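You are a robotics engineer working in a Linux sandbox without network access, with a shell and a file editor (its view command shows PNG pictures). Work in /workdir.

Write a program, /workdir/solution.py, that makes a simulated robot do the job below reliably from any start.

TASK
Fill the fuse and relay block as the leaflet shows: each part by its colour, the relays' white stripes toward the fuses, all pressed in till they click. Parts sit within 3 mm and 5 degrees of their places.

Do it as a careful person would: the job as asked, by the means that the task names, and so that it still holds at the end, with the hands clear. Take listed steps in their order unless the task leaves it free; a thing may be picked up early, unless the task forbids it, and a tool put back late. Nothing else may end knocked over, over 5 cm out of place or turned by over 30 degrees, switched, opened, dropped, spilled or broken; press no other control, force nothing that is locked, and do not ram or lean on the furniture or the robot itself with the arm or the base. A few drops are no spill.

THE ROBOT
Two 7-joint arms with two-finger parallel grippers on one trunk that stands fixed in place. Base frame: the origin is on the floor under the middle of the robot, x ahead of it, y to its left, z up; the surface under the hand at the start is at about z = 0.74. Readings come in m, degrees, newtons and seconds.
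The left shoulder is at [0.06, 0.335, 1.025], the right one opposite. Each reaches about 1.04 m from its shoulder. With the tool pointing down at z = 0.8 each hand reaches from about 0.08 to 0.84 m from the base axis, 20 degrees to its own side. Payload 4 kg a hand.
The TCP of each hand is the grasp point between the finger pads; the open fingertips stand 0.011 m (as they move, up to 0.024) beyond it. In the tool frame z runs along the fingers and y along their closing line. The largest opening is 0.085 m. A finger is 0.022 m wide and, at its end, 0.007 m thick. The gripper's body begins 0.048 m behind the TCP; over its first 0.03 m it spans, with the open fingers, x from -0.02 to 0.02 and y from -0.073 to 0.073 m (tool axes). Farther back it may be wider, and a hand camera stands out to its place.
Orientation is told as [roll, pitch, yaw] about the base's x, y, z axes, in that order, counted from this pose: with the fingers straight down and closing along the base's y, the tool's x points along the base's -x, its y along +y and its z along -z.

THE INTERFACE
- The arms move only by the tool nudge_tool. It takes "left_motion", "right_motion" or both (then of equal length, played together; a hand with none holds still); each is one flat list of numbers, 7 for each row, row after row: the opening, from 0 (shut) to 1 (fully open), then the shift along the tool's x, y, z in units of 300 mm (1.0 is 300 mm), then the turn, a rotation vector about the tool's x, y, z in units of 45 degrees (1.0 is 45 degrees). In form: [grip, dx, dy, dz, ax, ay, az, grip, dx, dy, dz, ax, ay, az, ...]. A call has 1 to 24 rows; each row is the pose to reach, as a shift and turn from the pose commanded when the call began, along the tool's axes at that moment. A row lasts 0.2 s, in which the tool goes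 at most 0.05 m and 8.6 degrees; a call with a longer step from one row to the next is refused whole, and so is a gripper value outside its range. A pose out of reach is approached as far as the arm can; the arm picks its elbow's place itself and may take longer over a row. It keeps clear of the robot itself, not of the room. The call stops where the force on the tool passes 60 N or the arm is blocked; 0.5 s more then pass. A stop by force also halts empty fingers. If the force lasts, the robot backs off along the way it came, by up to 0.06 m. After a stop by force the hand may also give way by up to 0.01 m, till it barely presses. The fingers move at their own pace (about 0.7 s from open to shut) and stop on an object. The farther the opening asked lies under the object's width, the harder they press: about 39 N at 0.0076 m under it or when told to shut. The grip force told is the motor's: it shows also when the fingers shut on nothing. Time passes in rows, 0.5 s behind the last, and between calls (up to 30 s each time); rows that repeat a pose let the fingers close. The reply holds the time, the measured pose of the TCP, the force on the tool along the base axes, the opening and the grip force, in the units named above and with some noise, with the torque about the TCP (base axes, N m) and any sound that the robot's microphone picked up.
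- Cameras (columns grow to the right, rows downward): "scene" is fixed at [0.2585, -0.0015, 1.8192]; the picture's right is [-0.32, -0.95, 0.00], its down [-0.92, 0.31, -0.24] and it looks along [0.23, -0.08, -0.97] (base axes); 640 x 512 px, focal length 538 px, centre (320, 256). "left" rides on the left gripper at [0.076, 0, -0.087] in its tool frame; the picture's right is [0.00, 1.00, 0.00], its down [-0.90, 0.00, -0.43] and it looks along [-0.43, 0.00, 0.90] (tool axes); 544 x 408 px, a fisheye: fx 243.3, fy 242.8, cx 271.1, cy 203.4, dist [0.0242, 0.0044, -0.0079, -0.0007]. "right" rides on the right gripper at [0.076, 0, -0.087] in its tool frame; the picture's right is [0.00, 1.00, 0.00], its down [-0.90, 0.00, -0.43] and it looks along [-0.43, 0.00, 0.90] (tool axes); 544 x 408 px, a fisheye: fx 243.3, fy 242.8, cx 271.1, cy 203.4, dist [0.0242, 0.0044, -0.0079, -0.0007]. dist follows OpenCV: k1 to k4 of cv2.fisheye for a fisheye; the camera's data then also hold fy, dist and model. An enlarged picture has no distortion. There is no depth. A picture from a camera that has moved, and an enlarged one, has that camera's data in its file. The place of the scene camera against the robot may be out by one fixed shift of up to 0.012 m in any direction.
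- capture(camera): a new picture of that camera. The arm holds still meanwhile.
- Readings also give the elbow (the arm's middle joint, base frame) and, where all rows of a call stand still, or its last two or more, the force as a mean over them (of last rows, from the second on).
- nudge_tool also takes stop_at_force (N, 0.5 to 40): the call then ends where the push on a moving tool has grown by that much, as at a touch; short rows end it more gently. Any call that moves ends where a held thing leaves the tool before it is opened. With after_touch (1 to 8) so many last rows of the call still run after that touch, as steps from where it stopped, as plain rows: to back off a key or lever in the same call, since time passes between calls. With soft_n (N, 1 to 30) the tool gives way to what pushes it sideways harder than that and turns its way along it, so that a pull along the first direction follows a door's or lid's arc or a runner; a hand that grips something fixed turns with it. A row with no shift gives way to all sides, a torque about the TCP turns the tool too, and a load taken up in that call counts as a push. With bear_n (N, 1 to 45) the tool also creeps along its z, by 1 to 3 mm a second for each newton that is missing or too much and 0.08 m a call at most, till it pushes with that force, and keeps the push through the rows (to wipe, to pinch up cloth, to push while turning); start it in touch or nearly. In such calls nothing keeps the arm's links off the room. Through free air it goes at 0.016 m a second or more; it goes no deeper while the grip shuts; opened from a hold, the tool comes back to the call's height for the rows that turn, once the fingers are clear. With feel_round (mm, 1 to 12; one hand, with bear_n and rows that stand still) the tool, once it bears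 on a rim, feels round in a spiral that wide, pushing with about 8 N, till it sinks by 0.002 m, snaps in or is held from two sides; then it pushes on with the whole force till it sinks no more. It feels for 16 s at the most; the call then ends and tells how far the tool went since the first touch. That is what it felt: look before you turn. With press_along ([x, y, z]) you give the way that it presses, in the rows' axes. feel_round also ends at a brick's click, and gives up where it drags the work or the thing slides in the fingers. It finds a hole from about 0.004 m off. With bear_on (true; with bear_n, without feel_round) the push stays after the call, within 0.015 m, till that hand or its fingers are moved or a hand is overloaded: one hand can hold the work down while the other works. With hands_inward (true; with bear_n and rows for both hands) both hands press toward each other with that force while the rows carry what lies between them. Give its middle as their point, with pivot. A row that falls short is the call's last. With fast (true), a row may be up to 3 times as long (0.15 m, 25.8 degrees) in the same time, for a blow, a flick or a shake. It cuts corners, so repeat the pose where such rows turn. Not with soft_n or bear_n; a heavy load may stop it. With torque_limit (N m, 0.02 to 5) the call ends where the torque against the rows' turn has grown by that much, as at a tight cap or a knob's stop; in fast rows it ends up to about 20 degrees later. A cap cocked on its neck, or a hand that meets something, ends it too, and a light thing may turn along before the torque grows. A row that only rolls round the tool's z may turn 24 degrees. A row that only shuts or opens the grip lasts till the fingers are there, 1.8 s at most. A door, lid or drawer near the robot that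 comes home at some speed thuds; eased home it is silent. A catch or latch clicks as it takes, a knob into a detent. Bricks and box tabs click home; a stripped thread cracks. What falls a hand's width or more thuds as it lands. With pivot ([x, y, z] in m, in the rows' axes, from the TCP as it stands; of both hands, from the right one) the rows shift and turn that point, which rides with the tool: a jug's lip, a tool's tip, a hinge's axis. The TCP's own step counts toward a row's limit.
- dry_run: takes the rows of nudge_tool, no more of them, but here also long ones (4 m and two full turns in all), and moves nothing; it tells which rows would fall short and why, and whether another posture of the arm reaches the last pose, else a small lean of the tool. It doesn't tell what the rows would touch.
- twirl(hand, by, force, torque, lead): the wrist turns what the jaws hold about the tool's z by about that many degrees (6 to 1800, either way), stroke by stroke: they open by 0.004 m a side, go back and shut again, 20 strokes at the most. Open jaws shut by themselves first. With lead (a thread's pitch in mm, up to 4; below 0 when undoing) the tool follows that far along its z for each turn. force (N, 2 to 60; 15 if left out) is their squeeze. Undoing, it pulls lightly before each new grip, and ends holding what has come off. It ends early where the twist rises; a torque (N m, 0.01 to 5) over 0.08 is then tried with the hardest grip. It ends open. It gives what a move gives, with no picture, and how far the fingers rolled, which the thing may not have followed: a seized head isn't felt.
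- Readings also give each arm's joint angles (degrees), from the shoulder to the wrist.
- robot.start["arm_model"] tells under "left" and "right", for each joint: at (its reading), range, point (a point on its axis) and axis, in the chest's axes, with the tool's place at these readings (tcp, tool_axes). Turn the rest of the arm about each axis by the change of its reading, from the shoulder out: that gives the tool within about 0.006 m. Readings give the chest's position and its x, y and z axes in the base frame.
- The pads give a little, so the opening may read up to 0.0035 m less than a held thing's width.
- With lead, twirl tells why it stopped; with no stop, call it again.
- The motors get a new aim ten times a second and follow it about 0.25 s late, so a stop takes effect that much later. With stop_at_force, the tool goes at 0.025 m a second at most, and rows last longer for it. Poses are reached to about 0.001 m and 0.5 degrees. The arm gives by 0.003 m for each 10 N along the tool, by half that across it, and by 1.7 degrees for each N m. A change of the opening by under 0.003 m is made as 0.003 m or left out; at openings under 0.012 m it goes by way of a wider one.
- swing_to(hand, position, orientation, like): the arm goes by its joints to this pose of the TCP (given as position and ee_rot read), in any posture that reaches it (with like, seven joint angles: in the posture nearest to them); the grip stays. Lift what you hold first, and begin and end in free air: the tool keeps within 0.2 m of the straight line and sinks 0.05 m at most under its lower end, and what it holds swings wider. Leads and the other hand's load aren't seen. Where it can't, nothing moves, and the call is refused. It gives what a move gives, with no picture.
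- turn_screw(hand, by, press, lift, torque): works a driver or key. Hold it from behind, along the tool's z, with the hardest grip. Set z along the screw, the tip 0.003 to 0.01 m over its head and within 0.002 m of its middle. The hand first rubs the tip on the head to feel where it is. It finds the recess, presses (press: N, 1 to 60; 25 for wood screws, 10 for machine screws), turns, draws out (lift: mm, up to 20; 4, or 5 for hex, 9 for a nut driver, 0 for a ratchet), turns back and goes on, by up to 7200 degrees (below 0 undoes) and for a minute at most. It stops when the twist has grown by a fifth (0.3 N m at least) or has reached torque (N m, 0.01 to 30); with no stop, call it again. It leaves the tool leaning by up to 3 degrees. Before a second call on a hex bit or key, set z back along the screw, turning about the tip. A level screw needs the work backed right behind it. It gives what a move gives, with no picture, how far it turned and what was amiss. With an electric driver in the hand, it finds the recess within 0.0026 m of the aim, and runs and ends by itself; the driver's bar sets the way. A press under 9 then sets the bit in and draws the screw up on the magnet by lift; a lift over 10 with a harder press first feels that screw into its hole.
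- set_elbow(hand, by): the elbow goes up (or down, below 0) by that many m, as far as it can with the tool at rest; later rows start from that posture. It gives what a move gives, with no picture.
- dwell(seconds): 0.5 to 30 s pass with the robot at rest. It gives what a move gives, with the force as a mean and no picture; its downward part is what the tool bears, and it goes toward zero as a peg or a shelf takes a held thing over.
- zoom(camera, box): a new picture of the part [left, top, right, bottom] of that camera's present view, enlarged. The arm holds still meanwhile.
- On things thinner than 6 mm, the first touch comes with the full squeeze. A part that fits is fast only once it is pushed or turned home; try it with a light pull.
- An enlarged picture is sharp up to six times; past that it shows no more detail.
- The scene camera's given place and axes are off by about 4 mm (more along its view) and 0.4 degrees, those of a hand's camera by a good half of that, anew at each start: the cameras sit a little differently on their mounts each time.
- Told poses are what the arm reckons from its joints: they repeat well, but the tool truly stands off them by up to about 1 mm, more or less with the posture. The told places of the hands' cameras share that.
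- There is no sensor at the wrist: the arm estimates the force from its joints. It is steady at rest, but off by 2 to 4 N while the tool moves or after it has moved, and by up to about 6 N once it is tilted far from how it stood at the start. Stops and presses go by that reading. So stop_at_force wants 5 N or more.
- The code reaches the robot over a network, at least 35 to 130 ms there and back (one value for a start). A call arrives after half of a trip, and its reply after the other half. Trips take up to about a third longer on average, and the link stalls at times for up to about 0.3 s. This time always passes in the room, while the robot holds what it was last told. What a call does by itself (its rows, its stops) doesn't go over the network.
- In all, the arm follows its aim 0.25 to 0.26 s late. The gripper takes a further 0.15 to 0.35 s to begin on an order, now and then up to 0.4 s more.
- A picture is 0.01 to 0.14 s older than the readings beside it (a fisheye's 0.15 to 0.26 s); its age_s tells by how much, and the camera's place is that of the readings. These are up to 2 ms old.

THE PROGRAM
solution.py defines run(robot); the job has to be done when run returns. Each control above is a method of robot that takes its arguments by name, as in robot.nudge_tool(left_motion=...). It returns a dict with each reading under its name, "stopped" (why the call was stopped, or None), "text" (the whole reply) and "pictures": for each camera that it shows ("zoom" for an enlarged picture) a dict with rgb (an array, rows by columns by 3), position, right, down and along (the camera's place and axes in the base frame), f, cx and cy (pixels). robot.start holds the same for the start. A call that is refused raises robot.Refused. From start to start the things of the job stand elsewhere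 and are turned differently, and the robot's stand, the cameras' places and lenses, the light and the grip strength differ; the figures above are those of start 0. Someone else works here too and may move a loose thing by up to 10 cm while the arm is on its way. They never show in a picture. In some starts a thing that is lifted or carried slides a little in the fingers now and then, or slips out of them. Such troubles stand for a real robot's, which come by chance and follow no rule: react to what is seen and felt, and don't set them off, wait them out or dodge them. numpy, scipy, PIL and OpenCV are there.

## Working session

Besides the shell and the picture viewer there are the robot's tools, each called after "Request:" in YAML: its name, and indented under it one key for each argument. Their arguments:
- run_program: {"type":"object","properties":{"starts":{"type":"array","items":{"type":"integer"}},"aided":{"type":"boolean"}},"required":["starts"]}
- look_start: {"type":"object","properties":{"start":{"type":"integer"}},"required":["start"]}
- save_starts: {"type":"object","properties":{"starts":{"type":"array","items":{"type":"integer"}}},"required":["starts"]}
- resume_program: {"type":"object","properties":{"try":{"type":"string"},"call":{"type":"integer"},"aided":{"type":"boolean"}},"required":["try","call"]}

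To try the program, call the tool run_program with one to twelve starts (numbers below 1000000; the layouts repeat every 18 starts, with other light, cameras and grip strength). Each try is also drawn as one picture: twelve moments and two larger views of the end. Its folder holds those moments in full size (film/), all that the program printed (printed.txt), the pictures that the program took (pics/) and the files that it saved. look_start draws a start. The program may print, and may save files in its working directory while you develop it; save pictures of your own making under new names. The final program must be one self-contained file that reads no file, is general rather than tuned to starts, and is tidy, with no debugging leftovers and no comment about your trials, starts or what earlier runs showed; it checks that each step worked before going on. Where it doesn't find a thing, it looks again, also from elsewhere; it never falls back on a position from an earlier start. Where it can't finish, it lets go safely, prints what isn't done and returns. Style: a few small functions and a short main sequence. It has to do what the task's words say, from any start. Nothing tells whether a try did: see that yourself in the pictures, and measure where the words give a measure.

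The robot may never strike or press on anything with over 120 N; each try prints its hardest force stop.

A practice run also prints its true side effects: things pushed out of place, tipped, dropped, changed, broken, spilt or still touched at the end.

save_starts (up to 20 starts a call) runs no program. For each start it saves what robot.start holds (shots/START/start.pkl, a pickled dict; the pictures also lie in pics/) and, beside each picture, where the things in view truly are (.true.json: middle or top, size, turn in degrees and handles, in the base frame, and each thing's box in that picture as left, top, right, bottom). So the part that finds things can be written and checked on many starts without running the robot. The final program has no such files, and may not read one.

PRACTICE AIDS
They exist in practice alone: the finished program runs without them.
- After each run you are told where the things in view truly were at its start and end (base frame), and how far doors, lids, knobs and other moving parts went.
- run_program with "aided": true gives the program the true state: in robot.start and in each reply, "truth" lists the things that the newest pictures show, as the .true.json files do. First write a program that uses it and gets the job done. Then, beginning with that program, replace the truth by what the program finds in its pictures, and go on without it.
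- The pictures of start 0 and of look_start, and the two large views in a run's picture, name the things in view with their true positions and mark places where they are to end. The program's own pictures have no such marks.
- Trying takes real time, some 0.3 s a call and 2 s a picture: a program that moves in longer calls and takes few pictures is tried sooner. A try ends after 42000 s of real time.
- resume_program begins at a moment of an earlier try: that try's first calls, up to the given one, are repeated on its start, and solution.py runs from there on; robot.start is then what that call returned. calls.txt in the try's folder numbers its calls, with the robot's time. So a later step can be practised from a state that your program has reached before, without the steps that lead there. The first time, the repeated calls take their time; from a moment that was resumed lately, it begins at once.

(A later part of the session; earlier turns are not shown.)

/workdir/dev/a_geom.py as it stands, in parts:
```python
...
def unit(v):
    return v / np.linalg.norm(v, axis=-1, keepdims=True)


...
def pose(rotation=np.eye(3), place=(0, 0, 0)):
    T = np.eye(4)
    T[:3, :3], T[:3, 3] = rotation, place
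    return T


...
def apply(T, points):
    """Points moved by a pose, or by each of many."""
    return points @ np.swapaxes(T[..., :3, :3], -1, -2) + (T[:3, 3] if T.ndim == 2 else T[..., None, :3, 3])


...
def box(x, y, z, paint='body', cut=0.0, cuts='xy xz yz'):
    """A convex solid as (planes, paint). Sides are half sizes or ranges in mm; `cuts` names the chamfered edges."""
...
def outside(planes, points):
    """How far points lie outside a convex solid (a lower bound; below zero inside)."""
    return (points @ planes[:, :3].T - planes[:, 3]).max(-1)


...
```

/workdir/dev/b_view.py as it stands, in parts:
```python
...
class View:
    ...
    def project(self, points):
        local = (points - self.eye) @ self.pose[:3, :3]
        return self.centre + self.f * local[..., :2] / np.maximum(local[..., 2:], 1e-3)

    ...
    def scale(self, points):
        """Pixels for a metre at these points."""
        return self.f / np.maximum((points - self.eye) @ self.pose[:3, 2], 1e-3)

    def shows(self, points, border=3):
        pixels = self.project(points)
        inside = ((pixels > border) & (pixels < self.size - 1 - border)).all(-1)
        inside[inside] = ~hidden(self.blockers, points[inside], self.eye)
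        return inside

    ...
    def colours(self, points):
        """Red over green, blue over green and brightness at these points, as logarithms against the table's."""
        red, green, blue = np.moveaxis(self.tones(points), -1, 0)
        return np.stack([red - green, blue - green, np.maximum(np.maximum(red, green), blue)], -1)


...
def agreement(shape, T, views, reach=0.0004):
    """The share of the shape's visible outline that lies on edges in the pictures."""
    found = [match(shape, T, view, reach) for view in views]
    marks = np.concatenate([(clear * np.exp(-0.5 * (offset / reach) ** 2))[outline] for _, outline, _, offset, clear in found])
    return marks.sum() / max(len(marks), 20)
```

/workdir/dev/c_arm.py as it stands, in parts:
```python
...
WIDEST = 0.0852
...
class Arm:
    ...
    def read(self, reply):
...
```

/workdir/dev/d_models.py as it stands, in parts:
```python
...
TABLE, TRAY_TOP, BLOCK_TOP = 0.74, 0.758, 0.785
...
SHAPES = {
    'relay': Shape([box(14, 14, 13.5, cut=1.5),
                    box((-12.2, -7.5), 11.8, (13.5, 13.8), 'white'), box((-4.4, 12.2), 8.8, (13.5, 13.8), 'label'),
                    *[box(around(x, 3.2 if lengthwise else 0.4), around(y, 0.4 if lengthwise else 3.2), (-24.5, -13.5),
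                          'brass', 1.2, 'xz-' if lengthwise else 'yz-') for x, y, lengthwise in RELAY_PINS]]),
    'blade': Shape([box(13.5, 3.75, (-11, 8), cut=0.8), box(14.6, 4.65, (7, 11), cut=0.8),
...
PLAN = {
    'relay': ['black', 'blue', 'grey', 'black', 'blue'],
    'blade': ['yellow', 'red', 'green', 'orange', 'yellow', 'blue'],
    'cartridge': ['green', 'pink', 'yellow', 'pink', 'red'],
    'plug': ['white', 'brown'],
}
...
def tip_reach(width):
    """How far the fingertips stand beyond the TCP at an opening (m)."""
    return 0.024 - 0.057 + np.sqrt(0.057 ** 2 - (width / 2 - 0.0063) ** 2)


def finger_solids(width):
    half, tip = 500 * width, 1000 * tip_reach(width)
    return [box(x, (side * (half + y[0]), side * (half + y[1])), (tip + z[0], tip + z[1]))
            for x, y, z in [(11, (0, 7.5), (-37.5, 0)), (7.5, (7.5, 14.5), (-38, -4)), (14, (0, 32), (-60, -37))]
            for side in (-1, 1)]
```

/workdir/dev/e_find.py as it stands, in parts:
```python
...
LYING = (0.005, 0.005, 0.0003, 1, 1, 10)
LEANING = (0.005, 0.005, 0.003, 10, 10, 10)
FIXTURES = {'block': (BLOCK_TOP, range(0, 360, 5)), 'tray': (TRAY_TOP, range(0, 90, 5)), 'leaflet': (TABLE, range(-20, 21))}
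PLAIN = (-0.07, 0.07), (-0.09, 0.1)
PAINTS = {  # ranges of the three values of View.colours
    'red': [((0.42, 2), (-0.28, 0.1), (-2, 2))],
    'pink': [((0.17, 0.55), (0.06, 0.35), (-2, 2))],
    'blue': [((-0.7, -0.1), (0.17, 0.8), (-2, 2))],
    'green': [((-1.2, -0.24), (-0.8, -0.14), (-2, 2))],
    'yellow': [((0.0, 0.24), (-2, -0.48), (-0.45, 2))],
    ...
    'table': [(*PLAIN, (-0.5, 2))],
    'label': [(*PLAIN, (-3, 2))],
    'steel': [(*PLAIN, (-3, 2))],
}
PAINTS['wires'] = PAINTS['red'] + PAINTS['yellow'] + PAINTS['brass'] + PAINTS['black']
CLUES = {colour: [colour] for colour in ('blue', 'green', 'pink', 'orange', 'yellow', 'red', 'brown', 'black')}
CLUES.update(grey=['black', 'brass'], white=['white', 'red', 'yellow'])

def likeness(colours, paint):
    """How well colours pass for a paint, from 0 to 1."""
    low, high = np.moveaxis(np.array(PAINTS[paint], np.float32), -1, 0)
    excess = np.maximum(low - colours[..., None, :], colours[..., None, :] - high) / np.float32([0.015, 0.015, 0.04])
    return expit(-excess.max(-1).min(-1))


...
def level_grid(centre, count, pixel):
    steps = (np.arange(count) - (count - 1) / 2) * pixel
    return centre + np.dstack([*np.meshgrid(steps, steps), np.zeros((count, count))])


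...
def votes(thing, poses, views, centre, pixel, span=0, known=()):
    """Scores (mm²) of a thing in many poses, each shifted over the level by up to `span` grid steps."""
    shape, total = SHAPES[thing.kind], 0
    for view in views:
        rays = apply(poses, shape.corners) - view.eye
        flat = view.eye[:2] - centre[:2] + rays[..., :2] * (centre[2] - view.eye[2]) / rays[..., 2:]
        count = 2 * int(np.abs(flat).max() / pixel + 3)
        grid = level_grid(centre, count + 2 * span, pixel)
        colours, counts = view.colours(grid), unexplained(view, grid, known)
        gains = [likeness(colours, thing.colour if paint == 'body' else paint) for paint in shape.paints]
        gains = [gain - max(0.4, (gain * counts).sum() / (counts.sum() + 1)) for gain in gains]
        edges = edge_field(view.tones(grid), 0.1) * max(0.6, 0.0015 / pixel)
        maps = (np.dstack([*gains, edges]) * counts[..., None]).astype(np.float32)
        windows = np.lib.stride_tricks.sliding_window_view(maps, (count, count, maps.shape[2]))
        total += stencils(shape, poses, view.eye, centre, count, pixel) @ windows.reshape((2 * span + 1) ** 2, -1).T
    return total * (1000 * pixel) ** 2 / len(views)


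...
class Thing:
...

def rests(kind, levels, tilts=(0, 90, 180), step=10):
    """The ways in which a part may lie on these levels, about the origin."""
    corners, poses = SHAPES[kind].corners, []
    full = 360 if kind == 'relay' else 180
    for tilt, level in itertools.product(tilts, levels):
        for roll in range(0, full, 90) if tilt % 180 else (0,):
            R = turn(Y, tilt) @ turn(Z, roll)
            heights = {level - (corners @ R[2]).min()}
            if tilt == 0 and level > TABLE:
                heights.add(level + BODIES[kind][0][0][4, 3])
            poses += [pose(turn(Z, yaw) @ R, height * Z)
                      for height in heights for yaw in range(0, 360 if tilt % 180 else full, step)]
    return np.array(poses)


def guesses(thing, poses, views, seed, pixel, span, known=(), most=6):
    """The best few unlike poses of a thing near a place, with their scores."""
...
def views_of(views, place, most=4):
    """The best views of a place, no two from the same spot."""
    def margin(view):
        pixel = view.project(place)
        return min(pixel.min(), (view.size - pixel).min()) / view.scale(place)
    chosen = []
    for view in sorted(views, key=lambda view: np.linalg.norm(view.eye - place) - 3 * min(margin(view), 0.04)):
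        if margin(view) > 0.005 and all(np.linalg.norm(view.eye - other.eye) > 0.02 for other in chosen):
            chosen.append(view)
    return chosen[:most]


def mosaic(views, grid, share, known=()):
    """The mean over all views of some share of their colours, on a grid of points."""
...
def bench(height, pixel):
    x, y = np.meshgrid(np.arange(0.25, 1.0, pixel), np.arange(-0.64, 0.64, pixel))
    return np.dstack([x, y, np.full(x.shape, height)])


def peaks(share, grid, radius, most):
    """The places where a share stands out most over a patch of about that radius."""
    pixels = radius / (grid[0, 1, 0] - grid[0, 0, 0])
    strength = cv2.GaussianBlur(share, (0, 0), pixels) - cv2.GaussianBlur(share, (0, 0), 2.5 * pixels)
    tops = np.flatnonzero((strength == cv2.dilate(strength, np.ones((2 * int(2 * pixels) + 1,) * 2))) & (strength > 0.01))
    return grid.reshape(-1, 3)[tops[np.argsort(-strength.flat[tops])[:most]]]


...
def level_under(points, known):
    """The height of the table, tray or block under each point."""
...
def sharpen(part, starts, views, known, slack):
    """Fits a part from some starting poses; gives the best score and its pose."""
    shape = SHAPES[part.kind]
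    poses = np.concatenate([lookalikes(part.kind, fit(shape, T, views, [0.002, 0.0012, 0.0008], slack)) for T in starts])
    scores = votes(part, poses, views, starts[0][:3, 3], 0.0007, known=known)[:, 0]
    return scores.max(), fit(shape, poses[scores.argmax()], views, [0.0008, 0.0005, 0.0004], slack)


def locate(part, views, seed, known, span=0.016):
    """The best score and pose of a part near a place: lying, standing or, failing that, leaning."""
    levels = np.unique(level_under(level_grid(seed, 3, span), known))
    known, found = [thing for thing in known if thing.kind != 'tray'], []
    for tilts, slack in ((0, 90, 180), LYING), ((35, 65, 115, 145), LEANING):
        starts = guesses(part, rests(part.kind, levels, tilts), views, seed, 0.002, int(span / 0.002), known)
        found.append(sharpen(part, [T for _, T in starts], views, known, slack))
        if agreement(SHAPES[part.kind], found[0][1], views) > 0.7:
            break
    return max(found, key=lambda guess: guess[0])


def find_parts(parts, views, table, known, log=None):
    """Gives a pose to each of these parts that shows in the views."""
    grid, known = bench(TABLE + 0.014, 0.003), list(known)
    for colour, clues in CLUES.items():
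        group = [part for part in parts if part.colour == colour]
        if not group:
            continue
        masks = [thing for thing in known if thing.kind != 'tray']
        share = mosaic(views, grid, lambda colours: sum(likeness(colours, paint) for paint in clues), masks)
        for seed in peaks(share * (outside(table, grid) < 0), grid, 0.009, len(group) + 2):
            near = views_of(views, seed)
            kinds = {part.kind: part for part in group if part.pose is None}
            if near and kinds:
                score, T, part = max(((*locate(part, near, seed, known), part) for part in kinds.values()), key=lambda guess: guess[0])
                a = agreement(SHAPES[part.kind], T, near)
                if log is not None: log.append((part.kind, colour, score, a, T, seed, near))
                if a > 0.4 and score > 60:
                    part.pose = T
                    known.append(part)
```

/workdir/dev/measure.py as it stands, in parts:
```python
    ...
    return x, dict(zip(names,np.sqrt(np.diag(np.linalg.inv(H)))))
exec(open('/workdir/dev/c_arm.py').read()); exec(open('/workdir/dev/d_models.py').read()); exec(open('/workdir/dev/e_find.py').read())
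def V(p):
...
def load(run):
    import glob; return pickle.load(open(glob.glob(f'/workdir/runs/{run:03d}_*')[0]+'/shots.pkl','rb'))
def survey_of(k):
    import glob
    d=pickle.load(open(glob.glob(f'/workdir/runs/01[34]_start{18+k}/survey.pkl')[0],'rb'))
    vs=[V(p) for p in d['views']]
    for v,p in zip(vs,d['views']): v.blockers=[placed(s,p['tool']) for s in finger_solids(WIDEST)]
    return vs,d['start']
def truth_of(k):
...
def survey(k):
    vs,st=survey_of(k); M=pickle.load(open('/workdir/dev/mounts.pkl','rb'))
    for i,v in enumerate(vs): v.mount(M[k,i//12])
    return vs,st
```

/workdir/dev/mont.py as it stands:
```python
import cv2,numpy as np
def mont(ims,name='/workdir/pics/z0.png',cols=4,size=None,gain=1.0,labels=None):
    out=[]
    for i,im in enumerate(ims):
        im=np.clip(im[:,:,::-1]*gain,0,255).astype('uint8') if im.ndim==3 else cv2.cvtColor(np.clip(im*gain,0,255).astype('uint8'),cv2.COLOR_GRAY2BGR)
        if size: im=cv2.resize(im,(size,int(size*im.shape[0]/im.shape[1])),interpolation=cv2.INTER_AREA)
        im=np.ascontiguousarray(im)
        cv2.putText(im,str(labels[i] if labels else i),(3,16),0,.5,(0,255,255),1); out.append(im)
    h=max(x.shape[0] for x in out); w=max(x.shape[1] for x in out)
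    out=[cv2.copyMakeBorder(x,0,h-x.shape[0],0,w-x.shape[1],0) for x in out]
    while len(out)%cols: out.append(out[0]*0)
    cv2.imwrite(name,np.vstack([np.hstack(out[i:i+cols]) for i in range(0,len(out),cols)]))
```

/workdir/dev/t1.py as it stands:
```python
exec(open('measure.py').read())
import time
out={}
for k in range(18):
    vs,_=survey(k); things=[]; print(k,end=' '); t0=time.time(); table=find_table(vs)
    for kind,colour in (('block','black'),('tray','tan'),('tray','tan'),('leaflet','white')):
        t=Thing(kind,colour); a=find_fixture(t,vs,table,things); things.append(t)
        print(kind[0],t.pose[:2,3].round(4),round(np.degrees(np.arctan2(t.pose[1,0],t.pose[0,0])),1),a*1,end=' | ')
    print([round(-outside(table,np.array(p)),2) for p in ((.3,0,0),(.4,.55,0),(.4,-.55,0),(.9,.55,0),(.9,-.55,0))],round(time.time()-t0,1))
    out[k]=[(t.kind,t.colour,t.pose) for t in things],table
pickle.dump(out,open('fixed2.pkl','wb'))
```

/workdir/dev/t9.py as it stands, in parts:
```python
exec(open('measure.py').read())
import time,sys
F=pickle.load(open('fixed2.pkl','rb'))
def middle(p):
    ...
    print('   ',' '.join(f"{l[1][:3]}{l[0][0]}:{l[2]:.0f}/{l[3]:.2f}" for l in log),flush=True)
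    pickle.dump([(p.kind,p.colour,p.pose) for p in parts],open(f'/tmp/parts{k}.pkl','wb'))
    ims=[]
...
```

View /workdir/pics/z0.png

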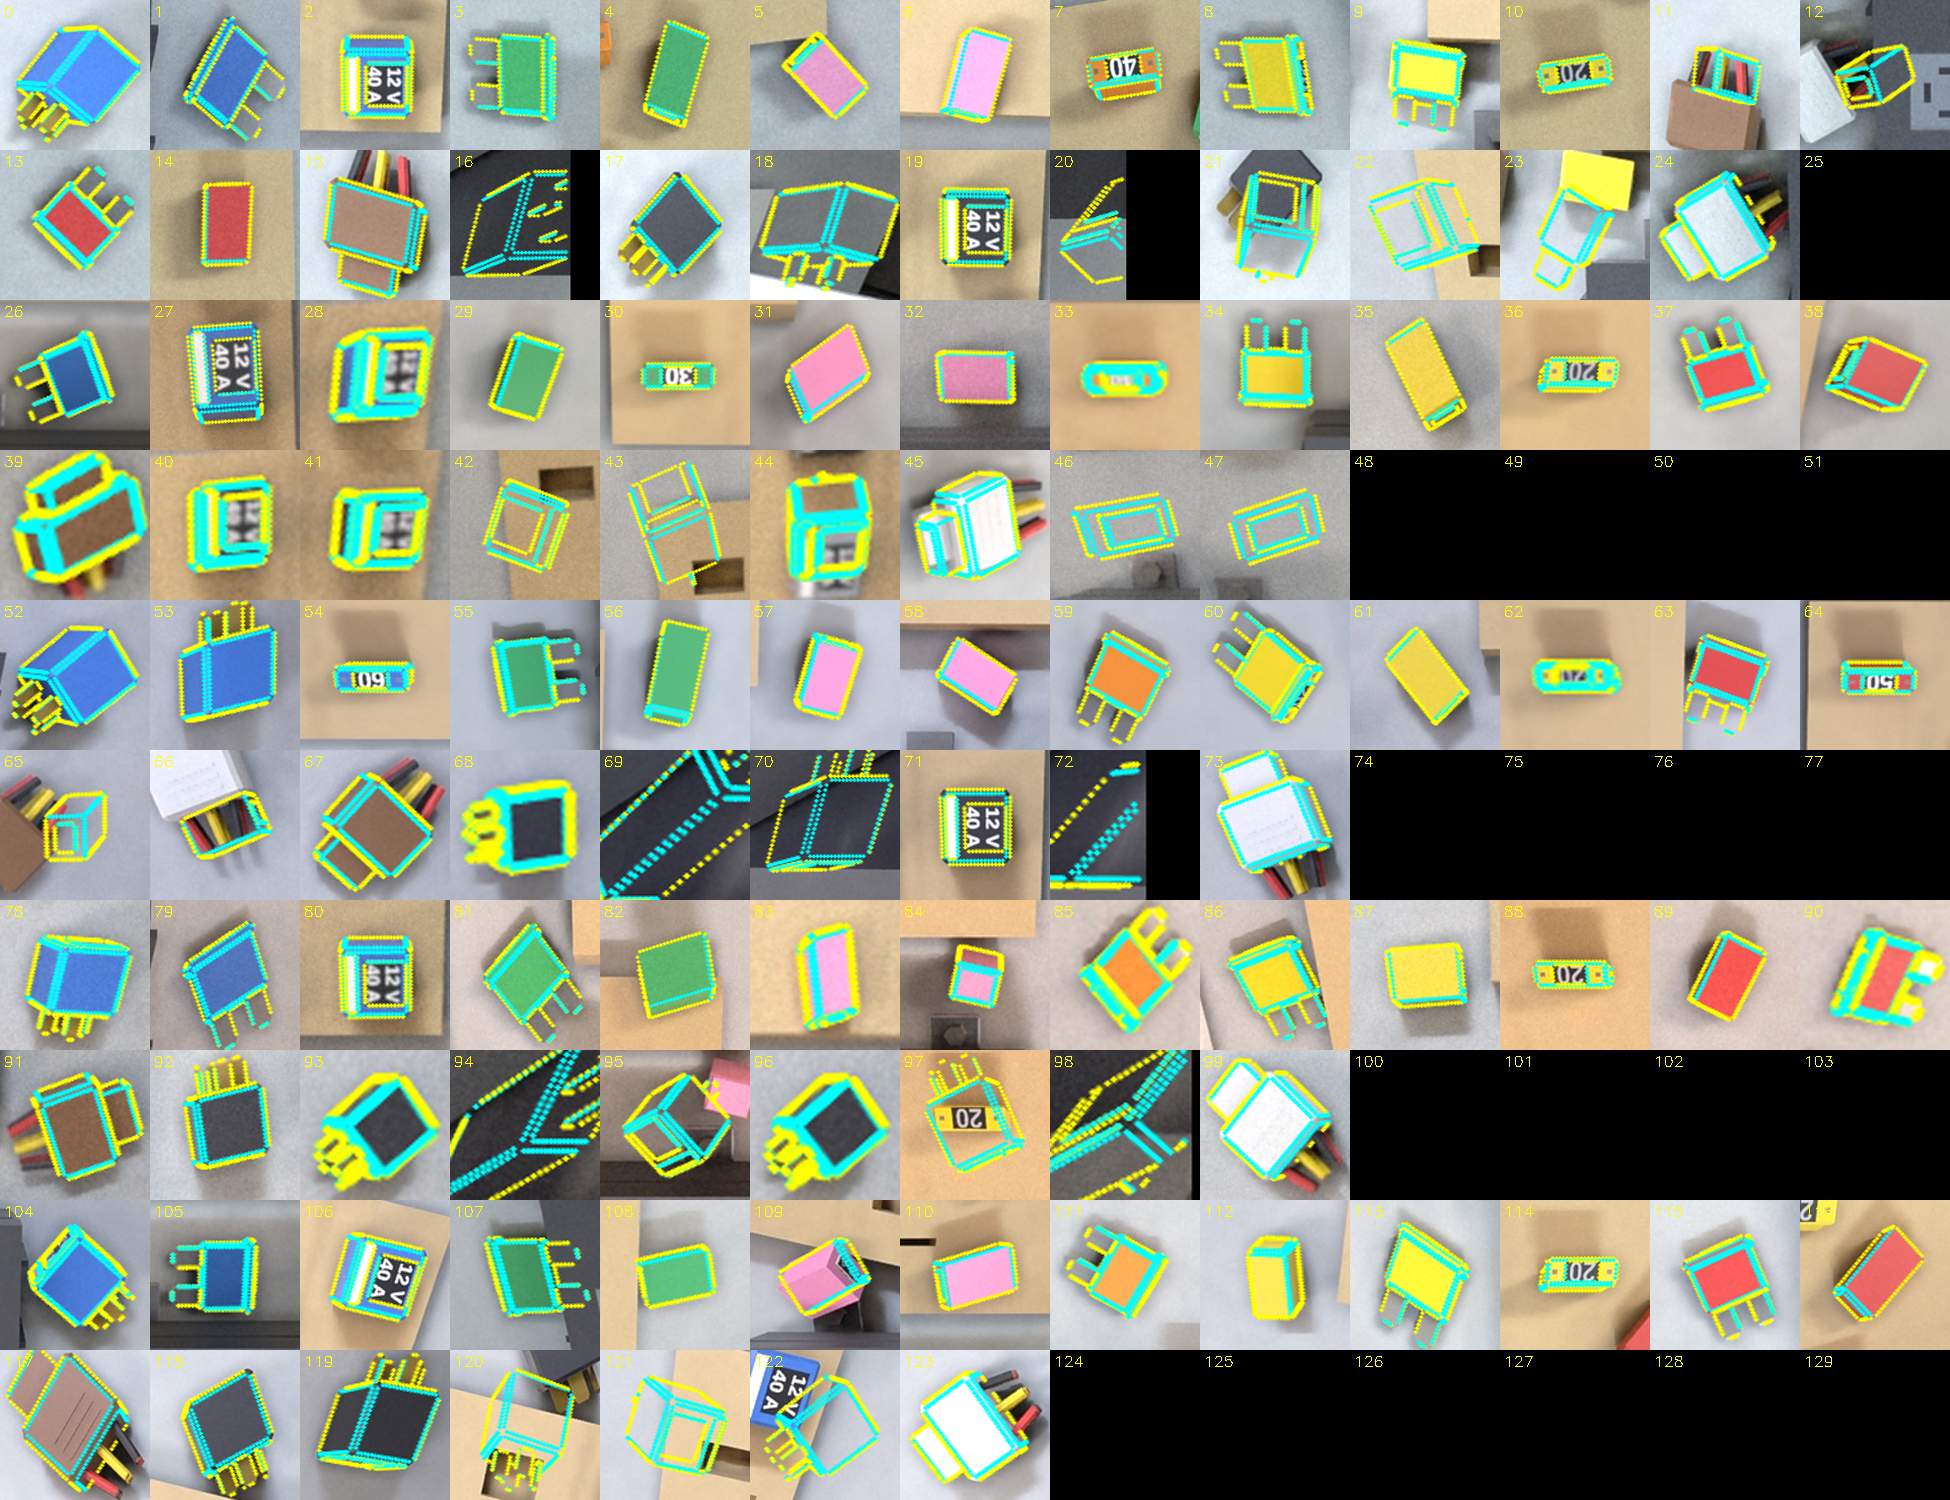

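```bash
cd /workdir/dev; python - <<'E'
s=open('d_models.py').read()
a=s.index('def finger_solids')
s=s[:a]+'''def finger_solids(width):
    half, tip = 500 * width, 1000 * tip_reach(width)
    return [box(x, (side * (half + y[0]), side * (half + y[1])), (tip + z[0], tip + z[1]))
            for x, y, z in [(11, (0, 7.5), (-37.5, 0)), (7.5, (7.5, 14.5), (-38, -4)), (14, (0, 32), (-60, -37))]
            for side in (-1, 1)]


HAND = [box(19.5, 68, (-90, -35)), box(38, 42, (-310, -75)), box((38, 100), 15, (-122, -85)),
        box((-55, -30), 17, (-127, -85)), box((0, 80), 48, (-170, -140))]
'''
open('d_models.py','w').write(s)
s=open('measure.py').read()
s=s.replace("finger_solids(WIDEST)]\n    return vs,d","finger_solids(WIDEST)+HAND[:1]]\n    return vs,d")
open('measure.py','w').write(s)
s=open('e_find.py').read()
s=s.replace('''    'label': [(*PLAIN, (-3, 2))],
    'steel': [(*PLAIN, (-3, 2))],
''','''    'plain': [(*PLAIN, (-3, 2))],
''').replace("PAINTS['wires'] =","PAINTS['label'] = PAINTS['steel'] = PAINTS['plain']\nPAINTS['wires'] =")
s=s.replace('''        gains = [gain - max(0.4, (gain * counts).sum() / (counts.sum() + 1)) for gain in gains]
''','''        gains = [gain - max(0.4, (gain * counts).sum() / (counts.sum() + 1), paint == 'steel')
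                 for gain, paint in zip(gains, shape.paints)]
''')
s=s.replace('''    for view in sorted(views, key=lambda view: np.linalg.norm(view.eye - place) - 3 * min(margin(view), 0.04)):
''','''    for view in sorted(views, key=lambda view: -view.scale(place) * min(margin(view), 0.03) ** 2):
''').replace("if margin(view) > 0.005 and all(","if margin(view) > 0.005 and view.shows(place[None])[0] and all(")
s=s.replace('''def rests(kind, levels, tilts=(0, 90, 180), step=10):''','''def rests(kind, levels, tilts=(0, 90, 180), rolls=90, step=10):''').replace("range(0, full, 90) if tilt","range(0, full, rolls) if tilt")
s=s.replace('''    for tilts, slack in ((0, 90, 180), LYING), ((35, 65, 115, 145), LEANING):
        starts = guesses(part, rests(part.kind, levels, tilts), views, seed, 0.002, int(span / 0.002), known)
        found.append(sharpen(part, [T for _, T in starts], views, known, slack))
        if agreement(SHAPES[part.kind], found[0][1], views) > 0.7:
            break
''','''    for ways, slack in ((0, 90, 180), 90, 10), LYING), (((30, 55, 80, 100, 125, 150), 30, 20), LEANING):
        starts = guesses(part, rests(part.kind, levels, *ways), views, seed, 0.002, int(span / 0.002), known)
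        found.append(sharpen(part, [T for _, T in starts], views, known, slack))
        if found[0][0] < 100 or agreement(SHAPES[part.kind], found[0][1], views, 0.0008) > 0.7:
            break
'''.replace("in ((0, 90","in (((0, 90"))
s=s.replace('''        share = mosaic(views, grid, lambda colours: sum(likeness(colours, paint) for paint in clues), masks)
''','''        share = mosaic(views, grid, lambda colours: sum(likeness(colours, paint) for paint in clues), masks)
        if colour == 'grey':
            share = np.where(level_under(grid, known) > TABLE, mosaic(views, grid, lambda colours: likeness(colours, 'plain'), masks),
                             mosaic(views, grid, lambda colours: 1 - likeness(colours, 'table'), known))
''')
s=s.replace("a = agreement(SHAPES[part.kind], T, near)","a = agreement(SHAPES[part.kind], T, near, 0.0008)").replace("if a > 0.4 and score > 60","if a > 0.4 and score > 160")
open('e_find.py','w').write(s)
E
cat > r9.sh <<'E'
export OMP_NUM_THREADS=1 OPENBLAS_NUM_THREADS=1; (python t9.py 0 1 2 3 4 5 6 7 8 > /tmp/a.txt 2>&1 & python t9.py 9 10 11 12 13 14 15 16 17 > /tmp/b.txt 2>&1; wait); cat /tmp/a.txt /tmp/b.txt
E
bash r9.sh
```

```text
0 28 s med 0.6 []
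    blur:784/0.79 blub:575/0.72 blur:921/0.86 greb:564/0.68 grec:576/0.87 pinc:593/0.78 pinc:554/0.84 orab:405/0.77 yelb:611/0.84 yelc:490/0.73 yelb:408/0.77 redb:596/0.79 redc:621/0.87 brop:553/0.73 blar:603/0.22 blar:798/0.65 blar:36/0.17 blar:798/0.77 grer:845/0.72 whip:752/0.81
1 27 s med 0.6 []
    blur:1025/0.75 blur:815/0.84 blub:305/0.82 greb:608/0.72 grec:589/0.88 pinc:524/0.78 pinc:498/0.83 orab:567/0.86 yelb:610/0.67 yelc:454/0.85 yelb:417/0.81 redb:525/0.69 redc:473/0.85 brop:654/0.53 blar:1014/0.72 blar:652/0.75 grer:822/0.78 whip:927/0.81
2 27 s med 0.8 []
    blur:1125/0.86 blur:1143/0.84 blub:326/0.78 grec:595/0.79 greb:340/0.71 pinc:572/0.84 pinc:523/0.87 orab:567/0.79 yelc:538/0.91 yelb:304/0.70 yelb:268/0.69 redc:630/0.88 redb:409/0.69 brop:729/0.72 blar:1051/0.83 blar:799/0.87 grer:171/0.20 grer:734/0.85 whip:906/0.79
3 26 s med 0.7 ['red cartridge [1.1 0.2 5.6] tilt 92/90']
    blur:1013/0.78 blur:1061/0.78 blub:585/0.80 greb:615/0.76 grec:650/0.87 pinc:564/0.79 pinc:586/0.75 orab:495/0.83 yelb:588/0.76 yelc:589/0.82 yelb:329/0.77 redb:597/0.79 redc:382/0.71 brop:1067/0.79 blar:1029/0.84 blar:886/0.71 grer:679/0.75 whip:776/0.67
4 28 s med 0.9 ['black relay [141.6 -76.6 -12.6] tilt 90/0']
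    blur:1038/0.89 blur:1160/0.83 blub:625/0.78 greb:489/0.77 grec:559/0.88 pinc:599/0.87 pinc:549/0.78 orab:493/0.79 yelb:585/0.71 yelc:550/0.88 yelb:441/0.62 redb:523/0.76 redc:431/0.86 brop:1026/0.77 blar:1101/0.83 blar:104/0.09 blar:34/0.21 blar:-2/0.15 grer:835/0.78 whip:1030/0.89
5 26 s med 0.6 []
    blub:606/0.76 blur:963/0.86 blur:905/0.85 grec:614/0.82 greb:276/0.70 pinc:605/0.81 pinc:474/0.67 orab:428/0.66 yelb:580/0.75 yelc:569/0.80 yelb:432/0.67 redb:628/0.79 redc:560/0.79 brop:1183/0.80 blar:776/0.80 blar:430/0.77 grer:496/0.74 whip:755/0.61
6 27 s med 0.5 []
    blur:838/0.66 blur:1117/0.86 blub:396/0.74 grec:632/0.87 greb:394/0.75 pinc:497/0.87 pinc:564/0.79 orab:574/0.85 yelc:602/0.90 yelb:392/0.72 yelb:387/0.74 redb:574/0.69 redc:537/0.90 brop:1256/0.69 blar:733/0.79 blar:60/0.08 blar:807/0.84 grer:623/0.78 whip:772/0.74
7 26 s med 0.7 []
    blur:969/0.80 blur:1095/0.74 blub:330/0.74 greb:651/0.79 grec:525/0.89 pinc:579/0.91 pinc:374/0.68 orab:600/0.85 yelc:594/0.79 yelb:460/0.72 yelb:479/0.72 redc:595/0.89 redb:480/0.73 brop:917/0.75 blar:1140/0.79 blar:64/0.34 blar:398/0.78 grer:827/0.76 whip:941/0.81
8 26 s med 0.5 ['black relay [-55.7  56.    0.1] tilt 0/0']
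    blub:511/0.67 blur:1003/0.83 blur:936/0.87 grec:666/0.88 greb:417/0.71 pinc:618/0.75 pinc:515/0.85 orab:387/0.71 yelc:496/0.78 yelb:370/0.73 yelb:367/0.73 redb:531/0.65 redc:538/0.83 brop:784/0.73 blar:1005/0.41 blar:734/0.71 grer:825/0.70 whip:896/0.74
9 26 s med 0.7 []
    blur:1007/0.88 blur:1307/0.80 blub:286/0.78 greb:657/0.77 grec:608/0.83 pinc:556/0.84 pinc:458/0.72 orab:597/0.81 yelc:523/0.84 yelb:612/0.79 yelb:455/0.70 redb:670/0.74 redc:552/0.87 brop:1181/0.78 blar:820/0.82 blar:436/0.83 grer:619/0.79 whip:969/0.86
10 27 s med 0.7 ['black relay [-47.5 126.8 -12.7] tilt 90/0']
    blur:1132/0.84 blur:1201/0.82 blub:394/0.66 greb:597/0.74 grec:589/0.84 pinc:585/0.73 pinc:540/0.86 orab:566/0.76 yelb:623/0.80 yelc:574/0.84 yelb:386/0.75 redc:499/0.67 redb:389/0.78 brop:1081/0.75 blar:583/0.78 blar:658/0.41 grer:612/0.72 whip:907/0.80
11 27 s med 0.6 []
    blur:1126/0.86 blur:1144/0.77 blub:309/0.80 greb:577/0.63 grec:588/0.85 pinc:515/0.69 pinc:523/0.91 orab:559/0.75 yelc:467/0.73 yelb:390/0.72 yelb:416/0.76 redb:561/0.61 redc:566/0.84 brop:1098/0.76 blar:169/0.28 blar:802/0.83 blar:565/0.86 grer:719/0.82 whip:738/0.80
12 28 s med 0.7 ['red blade [-0.3  1.1  2.7] tilt 93/90']
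    blur:1119/0.85 blur:1200/0.83 blub:584/0.74 greb:583/0.71 grec:448/0.82 pinc:580/0.70 pinc:524/0.74 orab:345/0.64 yelc:615/0.82 yelb:390/0.58 yelb:370/0.71 redb:552/0.58 redc:584/0.73 brop:978/0.68 blar:49/0.16 blar:767/0.80 blar:469/0.71 grer:528/0.79 whip:986/0.82
13 26 s med 0.6 []
    blur:1145/0.74 blub:590/0.72 blur:899/0.86 greb:604/0.73 grec:590/0.88 pinc:504/0.69 pinc:391/0.86 orab:589/0.73 yelb:493/0.76 yelc:526/0.69 yelb:371/0.74 redc:621/0.87 redb:650/0.82 brop:1100/0.78 blar:988/0.72 blar:729/0.70 grer:564/0.63 whip:768/0.77
14 28 s med 0.6 []
    blur:1160/0.78 blur:890/0.91 blub:364/0.75 grec:413/0.77 greb:359/0.73 pinc:512/0.87 pinc:597/0.85 orab:583/0.79 yelc:594/0.87 yelb:425/0.69 yelb:426/0.68 redb:573/0.72 redc:470/0.81 brop:1007/0.83 blar:840/0.87 blar:547/0.77 grer:183/0.23 grer:614/0.77 whip:944/0.85
15 28 s med 0.7 []
    blur:868/0.69 blub:550/0.60 blur:830/0.88 greb:558/0.67 grec:525/0.83 pinc:492/0.77 pinc:469/0.78 orab:444/0.69 yelc:565/0.81 yelb:452/0.68 yelb:444/0.68 redc:601/0.89 redb:604/0.75 brop:1030/0.74 blar:946/0.82 blar:24/0.17 blar:62/0.26 blar:801/0.81 grer:1005/0.77 whip:644/0.72
16 26 s med 0.5 []
    blur:841/0.65 blub:575/0.79 blur:630/0.90 greb:487/0.65 grec:467/0.66 pinc:398/0.83 pinc:521/0.71 orab:588/0.81 yelc:617/0.87 yelb:627/0.79 yelb:442/0.73 redb:556/0.73 redc:589/0.84 brop:747/0.82 blar:932/0.84 blar:1280/0.77 grer:787/0.81 whip:972/0.87
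17 26 s med 0.7 []
    blur:1059/0.84 blur:1130/0.86 blub:655/0.83 greb:635/0.80 grec:520/0.78 pinc:536/0.75 pinc:535/0.81 orab:341/0.75 yelb:600/0.74 yelc:515/0.87 yelb:402/0.66 redc:573/0.82 redb:622/0.72 brop:925/0.79 blar:1117/0.80 blar:835/0.88 grer:740/0.86 whip:779/0.77
```

```bash
cd /workdir/dev; cat > t10.py <<'E'
exec(open('measure.py').read())
F=pickle.load(open('fixed2.pkl','rb')); ims=[]
for k in (0,4,8,10):
    vs,_=survey(k); known=[Thing(*t) for t in F[k][0]]; grid=bench(TABLE+.014,.003)
    masks=[t for t in known if t.kind!='tray']+[Thing(*t) for t in pickle.load(open(f'/tmp/parts{k}.pkl','rb')) if t[1] not in('black','grey','white')]
    sh=mosaic(vs,grid,lambda c:likeness(c,'black'),masks); im=cv2.cvtColor((sh*255).astype('uint8'),cv2.COLOR_GRAY2RGB)
    for i,p in enumerate(peaks(sh*(outside(F[k][1],grid)<0),grid,.009,6)): cv2.putText(im,str(i),(int((p[0]-.25)/.003),int((p[1]+.64)/.003)),0,.4,(255,0,0))
    ims.append(im)
mont(ims,cols=4,size=400)
E
python t10.py
```

```text
(no output)
```

View /workdir/pics/z0.png

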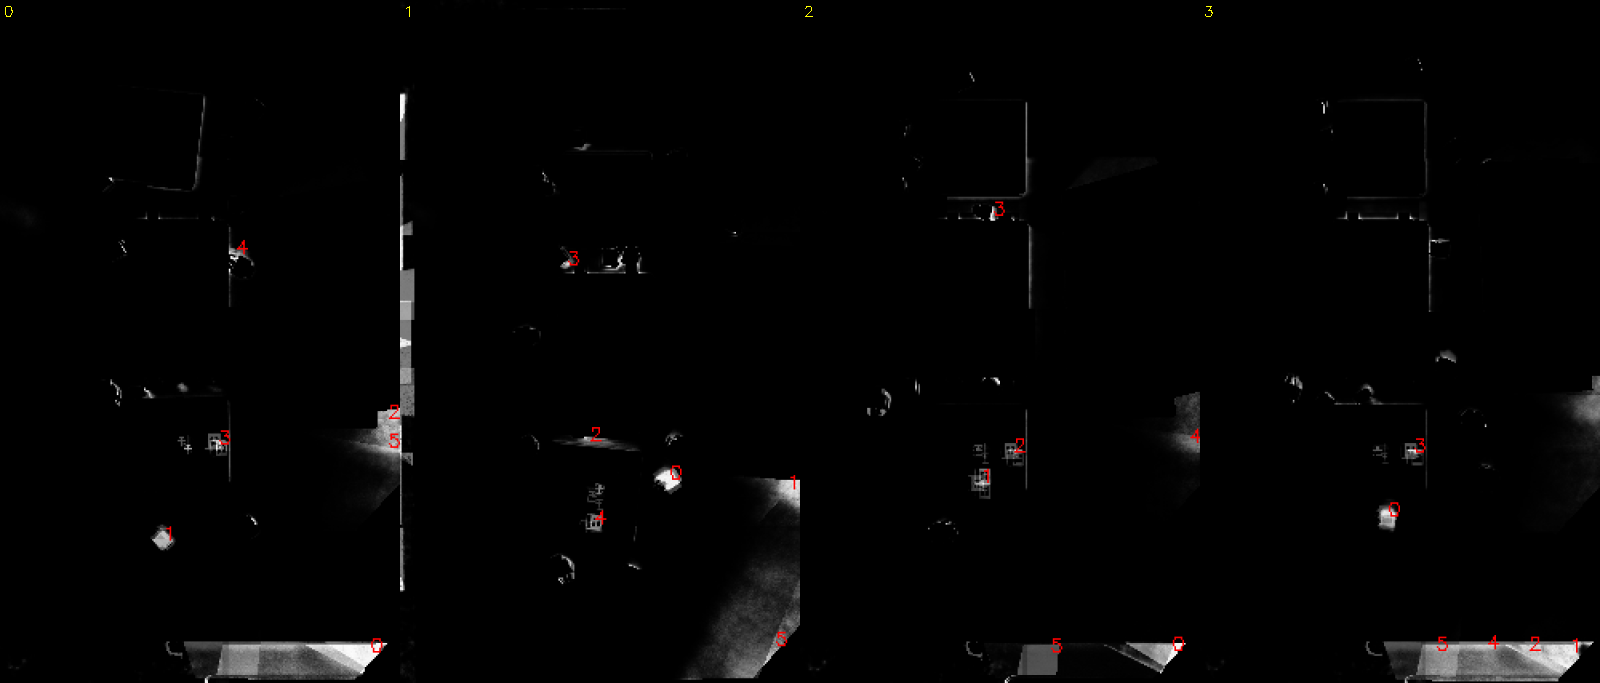

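```bash
cd /workdir/dev; python - <<'E'
s=open('e_find.py').read()
a=s.index('def locate(')
s=s[:a]+'''def locate(part, views, seed, known, span=0.016):
    """A part's score, agreement and pose near a place: lying, standing or, failing that, leaning."""
    levels = np.unique(level_under(level_grid(seed, 3, span), known))
    known, found = [thing for thing in known if thing.kind != 'tray'], [(0, 0, None)]
    for ways, slack, credit in POSTURES:
        starts = guesses(part, rests(part.kind, levels, *ways), views, seed, 0.002, int(span / 0.002), known)
        if starts[0][0] > 80:
            score, T = sharpen(part, [T for _, T in starts], views, known, slack)
            found.append((credit * score, agreement(SHAPES[part.kind], T, views, 0.0008), T))
        if not 0.2 < found[-1][1] < 0.75:
            break
    return max(found, key=lambda guess: guess[0])


def seeds_of(colour, views, table, known, most):
    """Places that show a part's colour or, for one with none, anything that is neither table nor tray."""
    grid, others = bench(TABLE + 0.014, 0.003), [thing for thing in known if thing.kind != 'tray']
    if colour in ('black', 'grey', 'white'):
        share = np.where(level_under(grid, known) == TRAY_TOP,
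                         mosaic(views, grid, lambda colours: likeness(colours, 'plain'), others),
                         mosaic(views, grid, lambda colours: 1 - likeness(colours, 'table'), known))
        share[outside(table, grid) > -0.01], most = 0, most + 6
    else:
        share = mosaic(views, grid, lambda colours: likeness(colours, colour), others) * (outside(table, grid) < 0)
    return peaks(share, grid, 0.009, most)


def find_parts(parts, views, table, known, log=None):
    """Gives a pose to each of these parts that shows in the views."""
    known = list(known)
    for colour in ('brown', 'blue', 'green', 'pink', 'orange', 'yellow', 'red', 'white', 'black', 'grey'):
        group, found = [part for part in parts if part.colour == colour], []
        for seed in seeds_of(colour, views, table, known, len(group) + 2) if group else ():
            near = views_of(views, seed)
            for kind in {part.kind for part in group} if near else ():
                found.append((*locate(Thing(kind, colour), near, seed, known), kind, near))
        for score, edges, T, kind, near in sorted(found, key=lambda guess: -guess[0] * guess[1]):
            part = next((part for part in group if part.kind == kind and part.pose is None), None)
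            if part and score > 160 and edges > 0.45 and all(
                    other.kind not in PLAN or np.linalg.norm(other.pose[:3, 3] - T[:3, 3]) > 0.014 for other in known):
                if log is not None: log.append((part.kind, colour, score, edges, T, None, near))
                part.pose = T
                known.append(part)
'''
a=s.index('CLUES = {'); b=s.index('\n\n\ndef likeness'); s=s[:a].rstrip()+s[b:]
s=s.replace("FIXTURES =","POSTURES = [(((0, 90, 180), 90, 10), LYING, 1), (((30, 55, 80, 100, 125, 150), 30, 20), LEANING, 0.92)]\nFIXTURES =")
s=s.replace("> 0.5\n    labels","> 0.8\n    labels")
open('e_find.py','w').write(s)
E
sed -i 's/round(time.time()-t0,1))/round(time.time()-t0,1)) if 0 else print([round(-outside(table,np.array(p)),2) for p in ((.3,0,0),(.4,.55,0),(.4,-.55,0),(.8,.55,0),(.8,-.55,0))])/; s/print(kind\[0\],t.pose.*/print(a*1,end=" ")/' t1.py; python t1.py | sed 's/np.float64//g'; bash r9.sh | grep -v '^  '; grep -o '[a-z]*:[0-9]*/0.[45][0-9]' /tmp/a.txt /tmp/b.txt | cut -d: -f2- | tr '\n' ' '
```

```text
0 1 1 1 1 [(0.05), (-0.13), (0.09), (0.01), (0.09)]
1 1 1 1 1 [(0.05), (0.08), (-0.03), (0.08), (-0.03)]
2 1 1 1 1 [(0.05), (0.08), (0.02), (0.08), (0.02)]
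3 1 1 1 1 [(0.05), (0.08), (0.02), (0.08), (0.02)]
4 1 1 1 1 [(0.03), (0.08), (0.07), (0.08), (0.07)]
5 1 1 1 1 [(0.05), (0.08), (0.07), (0.08), (0.09)]
6 1 1 1 1 [(0.05), (0.01), (0.09), (0.01), (0.09)]
7 1 1 1 1 [(0.03), (0.08), (0.07), (0.08), (0.09)]
8 1 1 1 1 [(0.05), (-0.11), (0.09), (0.08), (0.08)]
9 1 1 1 1 [(0.03), (0.08), (0.07), (0.08), (0.07)]
10 1 1 1 1 [(0.05), (-0.12), (0.09), (0.01), (0.08)]
11 1 1 1 1 [(0.03), (0.08), (0.02), (0.08), (0.02)]
12 1 1 1 1 [(0.05), (0.08), (0.07), (0.08), (0.07)]
13 1 1 1 1 [(0.05), (0.01), (0.09), (0.01), (0.09)]
14 1 1 1 1 [(0.03), (0.08), (0.07), (0.08), (0.07)]
15 1 1 1 1 [(0.05), (0.08), (0.07), (0.08), (0.07)]
16 1 1 1 1 [(0.05), (0.08), (0.07), (0.08), (0.07)]
17 1 1 1 1 [(0.05), (0.08), (0.02), (0.08), (0.02)]
0 40 s med 0.7 ['MISS grey relay', 'black relay [-97.5 179.  -12.7] tilt 90/0']
1 43 s med 0.6 ['MISS grey relay']
2 50 s med 0.9 ['black relay [147.8 -51.  -12.2] tilt 90/0', 'MISS grey relay', 'MISS white plug']
3 56 s med 0.8 ['MISS grey relay', 'MISS white plug']
4 41 s med 0.9 ['black relay [141.6 -76.6 -12.6] tilt 90/0', 'MISS grey relay', 'red cartridge [-0.6  1.1 -2.1] tilt 91/90']
5 46 s med 0.6 ['MISS black relay', 'MISS grey relay', 'MISS black relay', 'MISS white plug']
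6 41 s med 0.6 ['MISS grey relay', 'black relay [-179.4  136.9  -13. ] tilt 90/0', 'MISS white plug']
7 45 s med 0.7 ['black relay [161.8 -50.2 -12.8] tilt 90/0', 'grey relay [ 176.9 -929.    -6.8] tilt 180/0', 'MISS white plug']
8 53 s med 0.5 ['MISS black relay', 'MISS grey relay', 'MISS black relay', 'MISS white plug']
9 45 s med 0.7 ['MISS black relay', 'MISS grey relay', 'MISS black relay']
10 37 s med 0.7 ['MISS grey relay', 'black relay [-47.5 126.8 -12.7] tilt 90/0', 'MISS white plug']
11 56 s med 0.9 ['MISS black relay', 'MISS grey relay', 'MISS black relay', 'red blade [-1.9  0.1  0.8] tilt 90/90']
12 48 s med 0.7 ['MISS black relay', 'MISS grey relay', 'MISS black relay']
13 47 s med 0.6 ['MISS grey relay']
14 46 s med 0.5 ['MISS black relay', 'MISS grey relay', 'MISS black relay']
15 44 s med 0.7 ['MISS grey relay', 'black relay [-64.5 114.3 -12.7] tilt 90/0']
16 54 s med 0.5 ['MISS grey relay']
17 52 s med 0.9 ['black relay [ 136.  -100.4  -12.9] tilt 90/0', 'MISS grey relay']
brop:654/0.53 whip:534/0.48 redb:556/0.59 whip:611/0.46 yelb:390/0.58 redb:541/0.55 whip:485/0.51 whip:489/0.49 
```

```bash
cd /workdir/dev; python - <<'E'
s=open('e_find.py').read()
s=s.replace("if colour in ('black', 'grey', 'white'):","if colour in ('black', 'grey'):").replace("level_under(grid, known) == TRAY_TOP","level_under(grid, known) > TABLE")
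s=s.replace('''        share = mosaic(views, grid, lambda colours: likeness(colours, colour), others) * (outside(table, grid) < 0)
''','''        paints = [colour, 'red', 'yellow'] if colour == 'white' else [colour]
        share = mosaic(views, grid, lambda colours: sum(likeness(colours, paint) for paint in paints), others)
        share[outside(table, grid) > 0] = 0
''').replace("most = 0, most + 6","most = 0, most + 4").replace("> 0.8\n    labels","> 0.5\n    labels")
open('e_find.py','w').write(s)
E
python t1.py >/dev/null; bash r9.sh | grep -v '^  '; grep -o '[a-z]*:[0-9]*/0.[45][0-9]' /tmp/a.txt /tmp/b.txt | cut -d: -f2- | tr '\n' ' '
```

```text
0 40 s med 0.6 []
1 41 s med 0.6 []
2 48 s med 0.8 []
3 55 s med 0.7 []
4 42 s med 0.9 ['black relay [  5.4 -55.6   0.1] tilt 1/0', 'grey relay [-4.8 56.1 -0.2] tilt 0/0', 'red cartridge [-0.6  1.1 -2.1] tilt 91/90']
5 44 s med 0.7 []
6 39 s med 0.5 []
7 42 s med 0.7 ['black relay [  9.4 -54.7   0.2] tilt 0/0', 'grey relay [-10.   55.7  -0. ] tilt 0/0']
8 51 s med 0.5 []
9 42 s med 0.7 []
10 39 s med 0.7 []
11 50 s med 0.6 ['red blade [-1.9  0.1  0.8] tilt 90/90']
12 48 s med 0.7 []
13 47 s med 0.6 []
14 40 s med 0.6 []
15 40 s med 0.7 []
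16 51 s med 0.5 []
17 42 s med 0.8 []
brop:654/0.53 redb:556/0.59 yelb:390/0.58 redb:541/0.55 
```

```bash
cd /workdir/dev; cat > t11.py <<'E'
exec(open('measure.py').read())
F=pickle.load(open('fixed2.pkl','rb')); ims=[]
def shade(T,views):
    out=[]
    for v in views:
        for n in (X,-X,Y,-Y):
            if (T[:3,:3]@n)@unit(v.eye-T[:3,3])>.25:
                P=apply(T,np.array([n*.014+np.cross(n,Z)*a+Z*b for a in (-.008,0,.008) for b in (-.008,0,.008)])); out.append(np.median(v.colours(P[None])[0,:,2]))
        P=apply(T,np.array([[a,b,.0135] for a in (-.002,.004,.01) for b in (-.0108,.0108)]))
        if T[:3,2]@unit(v.eye-T[:3,3])>.4: out.append(10+np.median(v.colours(P[None])[0,:,2]))
    o=np.array(out); return np.median(o[o<5]).round(2) if (o<5).any() else None, (np.median(o[o>5])-10).round(2) if (o>5).any() else None
for k in range(18):
    vs,_=survey(k); print(k,end=' ')
    for kind,c,T in pickle.load(open(f'/tmp/parts{k}.pkl','rb')):
        if c in('black','grey'):
            near=views_of(vs,T[:3,3]); print(c,'up' if T[2,2]>.9 else 'ly',*shade(T,near),end=' | ')
            if k in (4,7,9,12):
                v=near[0]; cc=v.project(T[:3,3]).astype(int); r=int(.032*v.scale(T[:3,3])); im=cv2.copyMakeBorder(v.rgb,r,r,r,r,0); ims.append(cv2.resize(im[cc[1]:cc[1]+2*r,cc[0]:cc[0]+2*r],(150,150)))
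    print()
mont(ims,cols=12)
E
python t11.py
```

```text
0 black up -0.68 -0.77 | grey up -0.22 -0.05 | black ly -0.68 -0.86 | 
1 black ly -0.9 None | grey up -0.51 -0.04 | black ly -0.63 None | 
2 black ly -0.92 None | grey up -0.37 -0.1 | black up -0.77 -0.75 | 
3 black ly -0.68 None | grey up -0.34 -0.07 | black ly -0.74 -0.57 | 
4 black ly -0.82 None | grey up -0.49 -0.66 | black up -0.18 -0.05 | 
5 black up -0.74 -0.74 | grey up None -0.1 | black up -0.69 -0.79 | 
6 black ly -0.75 -0.77 | grey up -0.26 -0.04 | black up -0.66 -0.73 | 
7 black ly -0.8 None | grey up None -0.82 | black up -0.25 -0.04 | 
8 black up -0.67 -0.72 | grey up -0.3 -0.03 | black up -0.81 -0.63 | 
9 black up -0.63 -0.8 | grey up -0.13 -0.09 | black up -0.8 -0.7 | 
10 black up -0.69 -0.7 | grey up -0.32 -0.02 | black ly -0.83 None | 
11 black up -0.57 -0.78 | grey up -0.14 -0.09 | black up -0.83 -0.83 | 
12 black up -0.72 -0.72 | grey up -0.44 -0.05 | black up -0.84 -0.47 | 
13 black ly -0.82 None | grey up -0.3 -0.0 | black ly -0.55 None | 
14 black up -0.62 -0.83 | grey up -0.16 -0.1 | black up -0.87 -0.87 | 
15 black ly -0.71 None | grey up -0.35 -0.1 | black up -0.72 -0.78 | 
16 black ly -0.88 -1.03 | grey up -0.41 -0.03 | black ly -0.71 None | 
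17 black ly -0.84 -0.89 | grey up -0.37 -0.09 | black up -0.76 -0.72 | 
```

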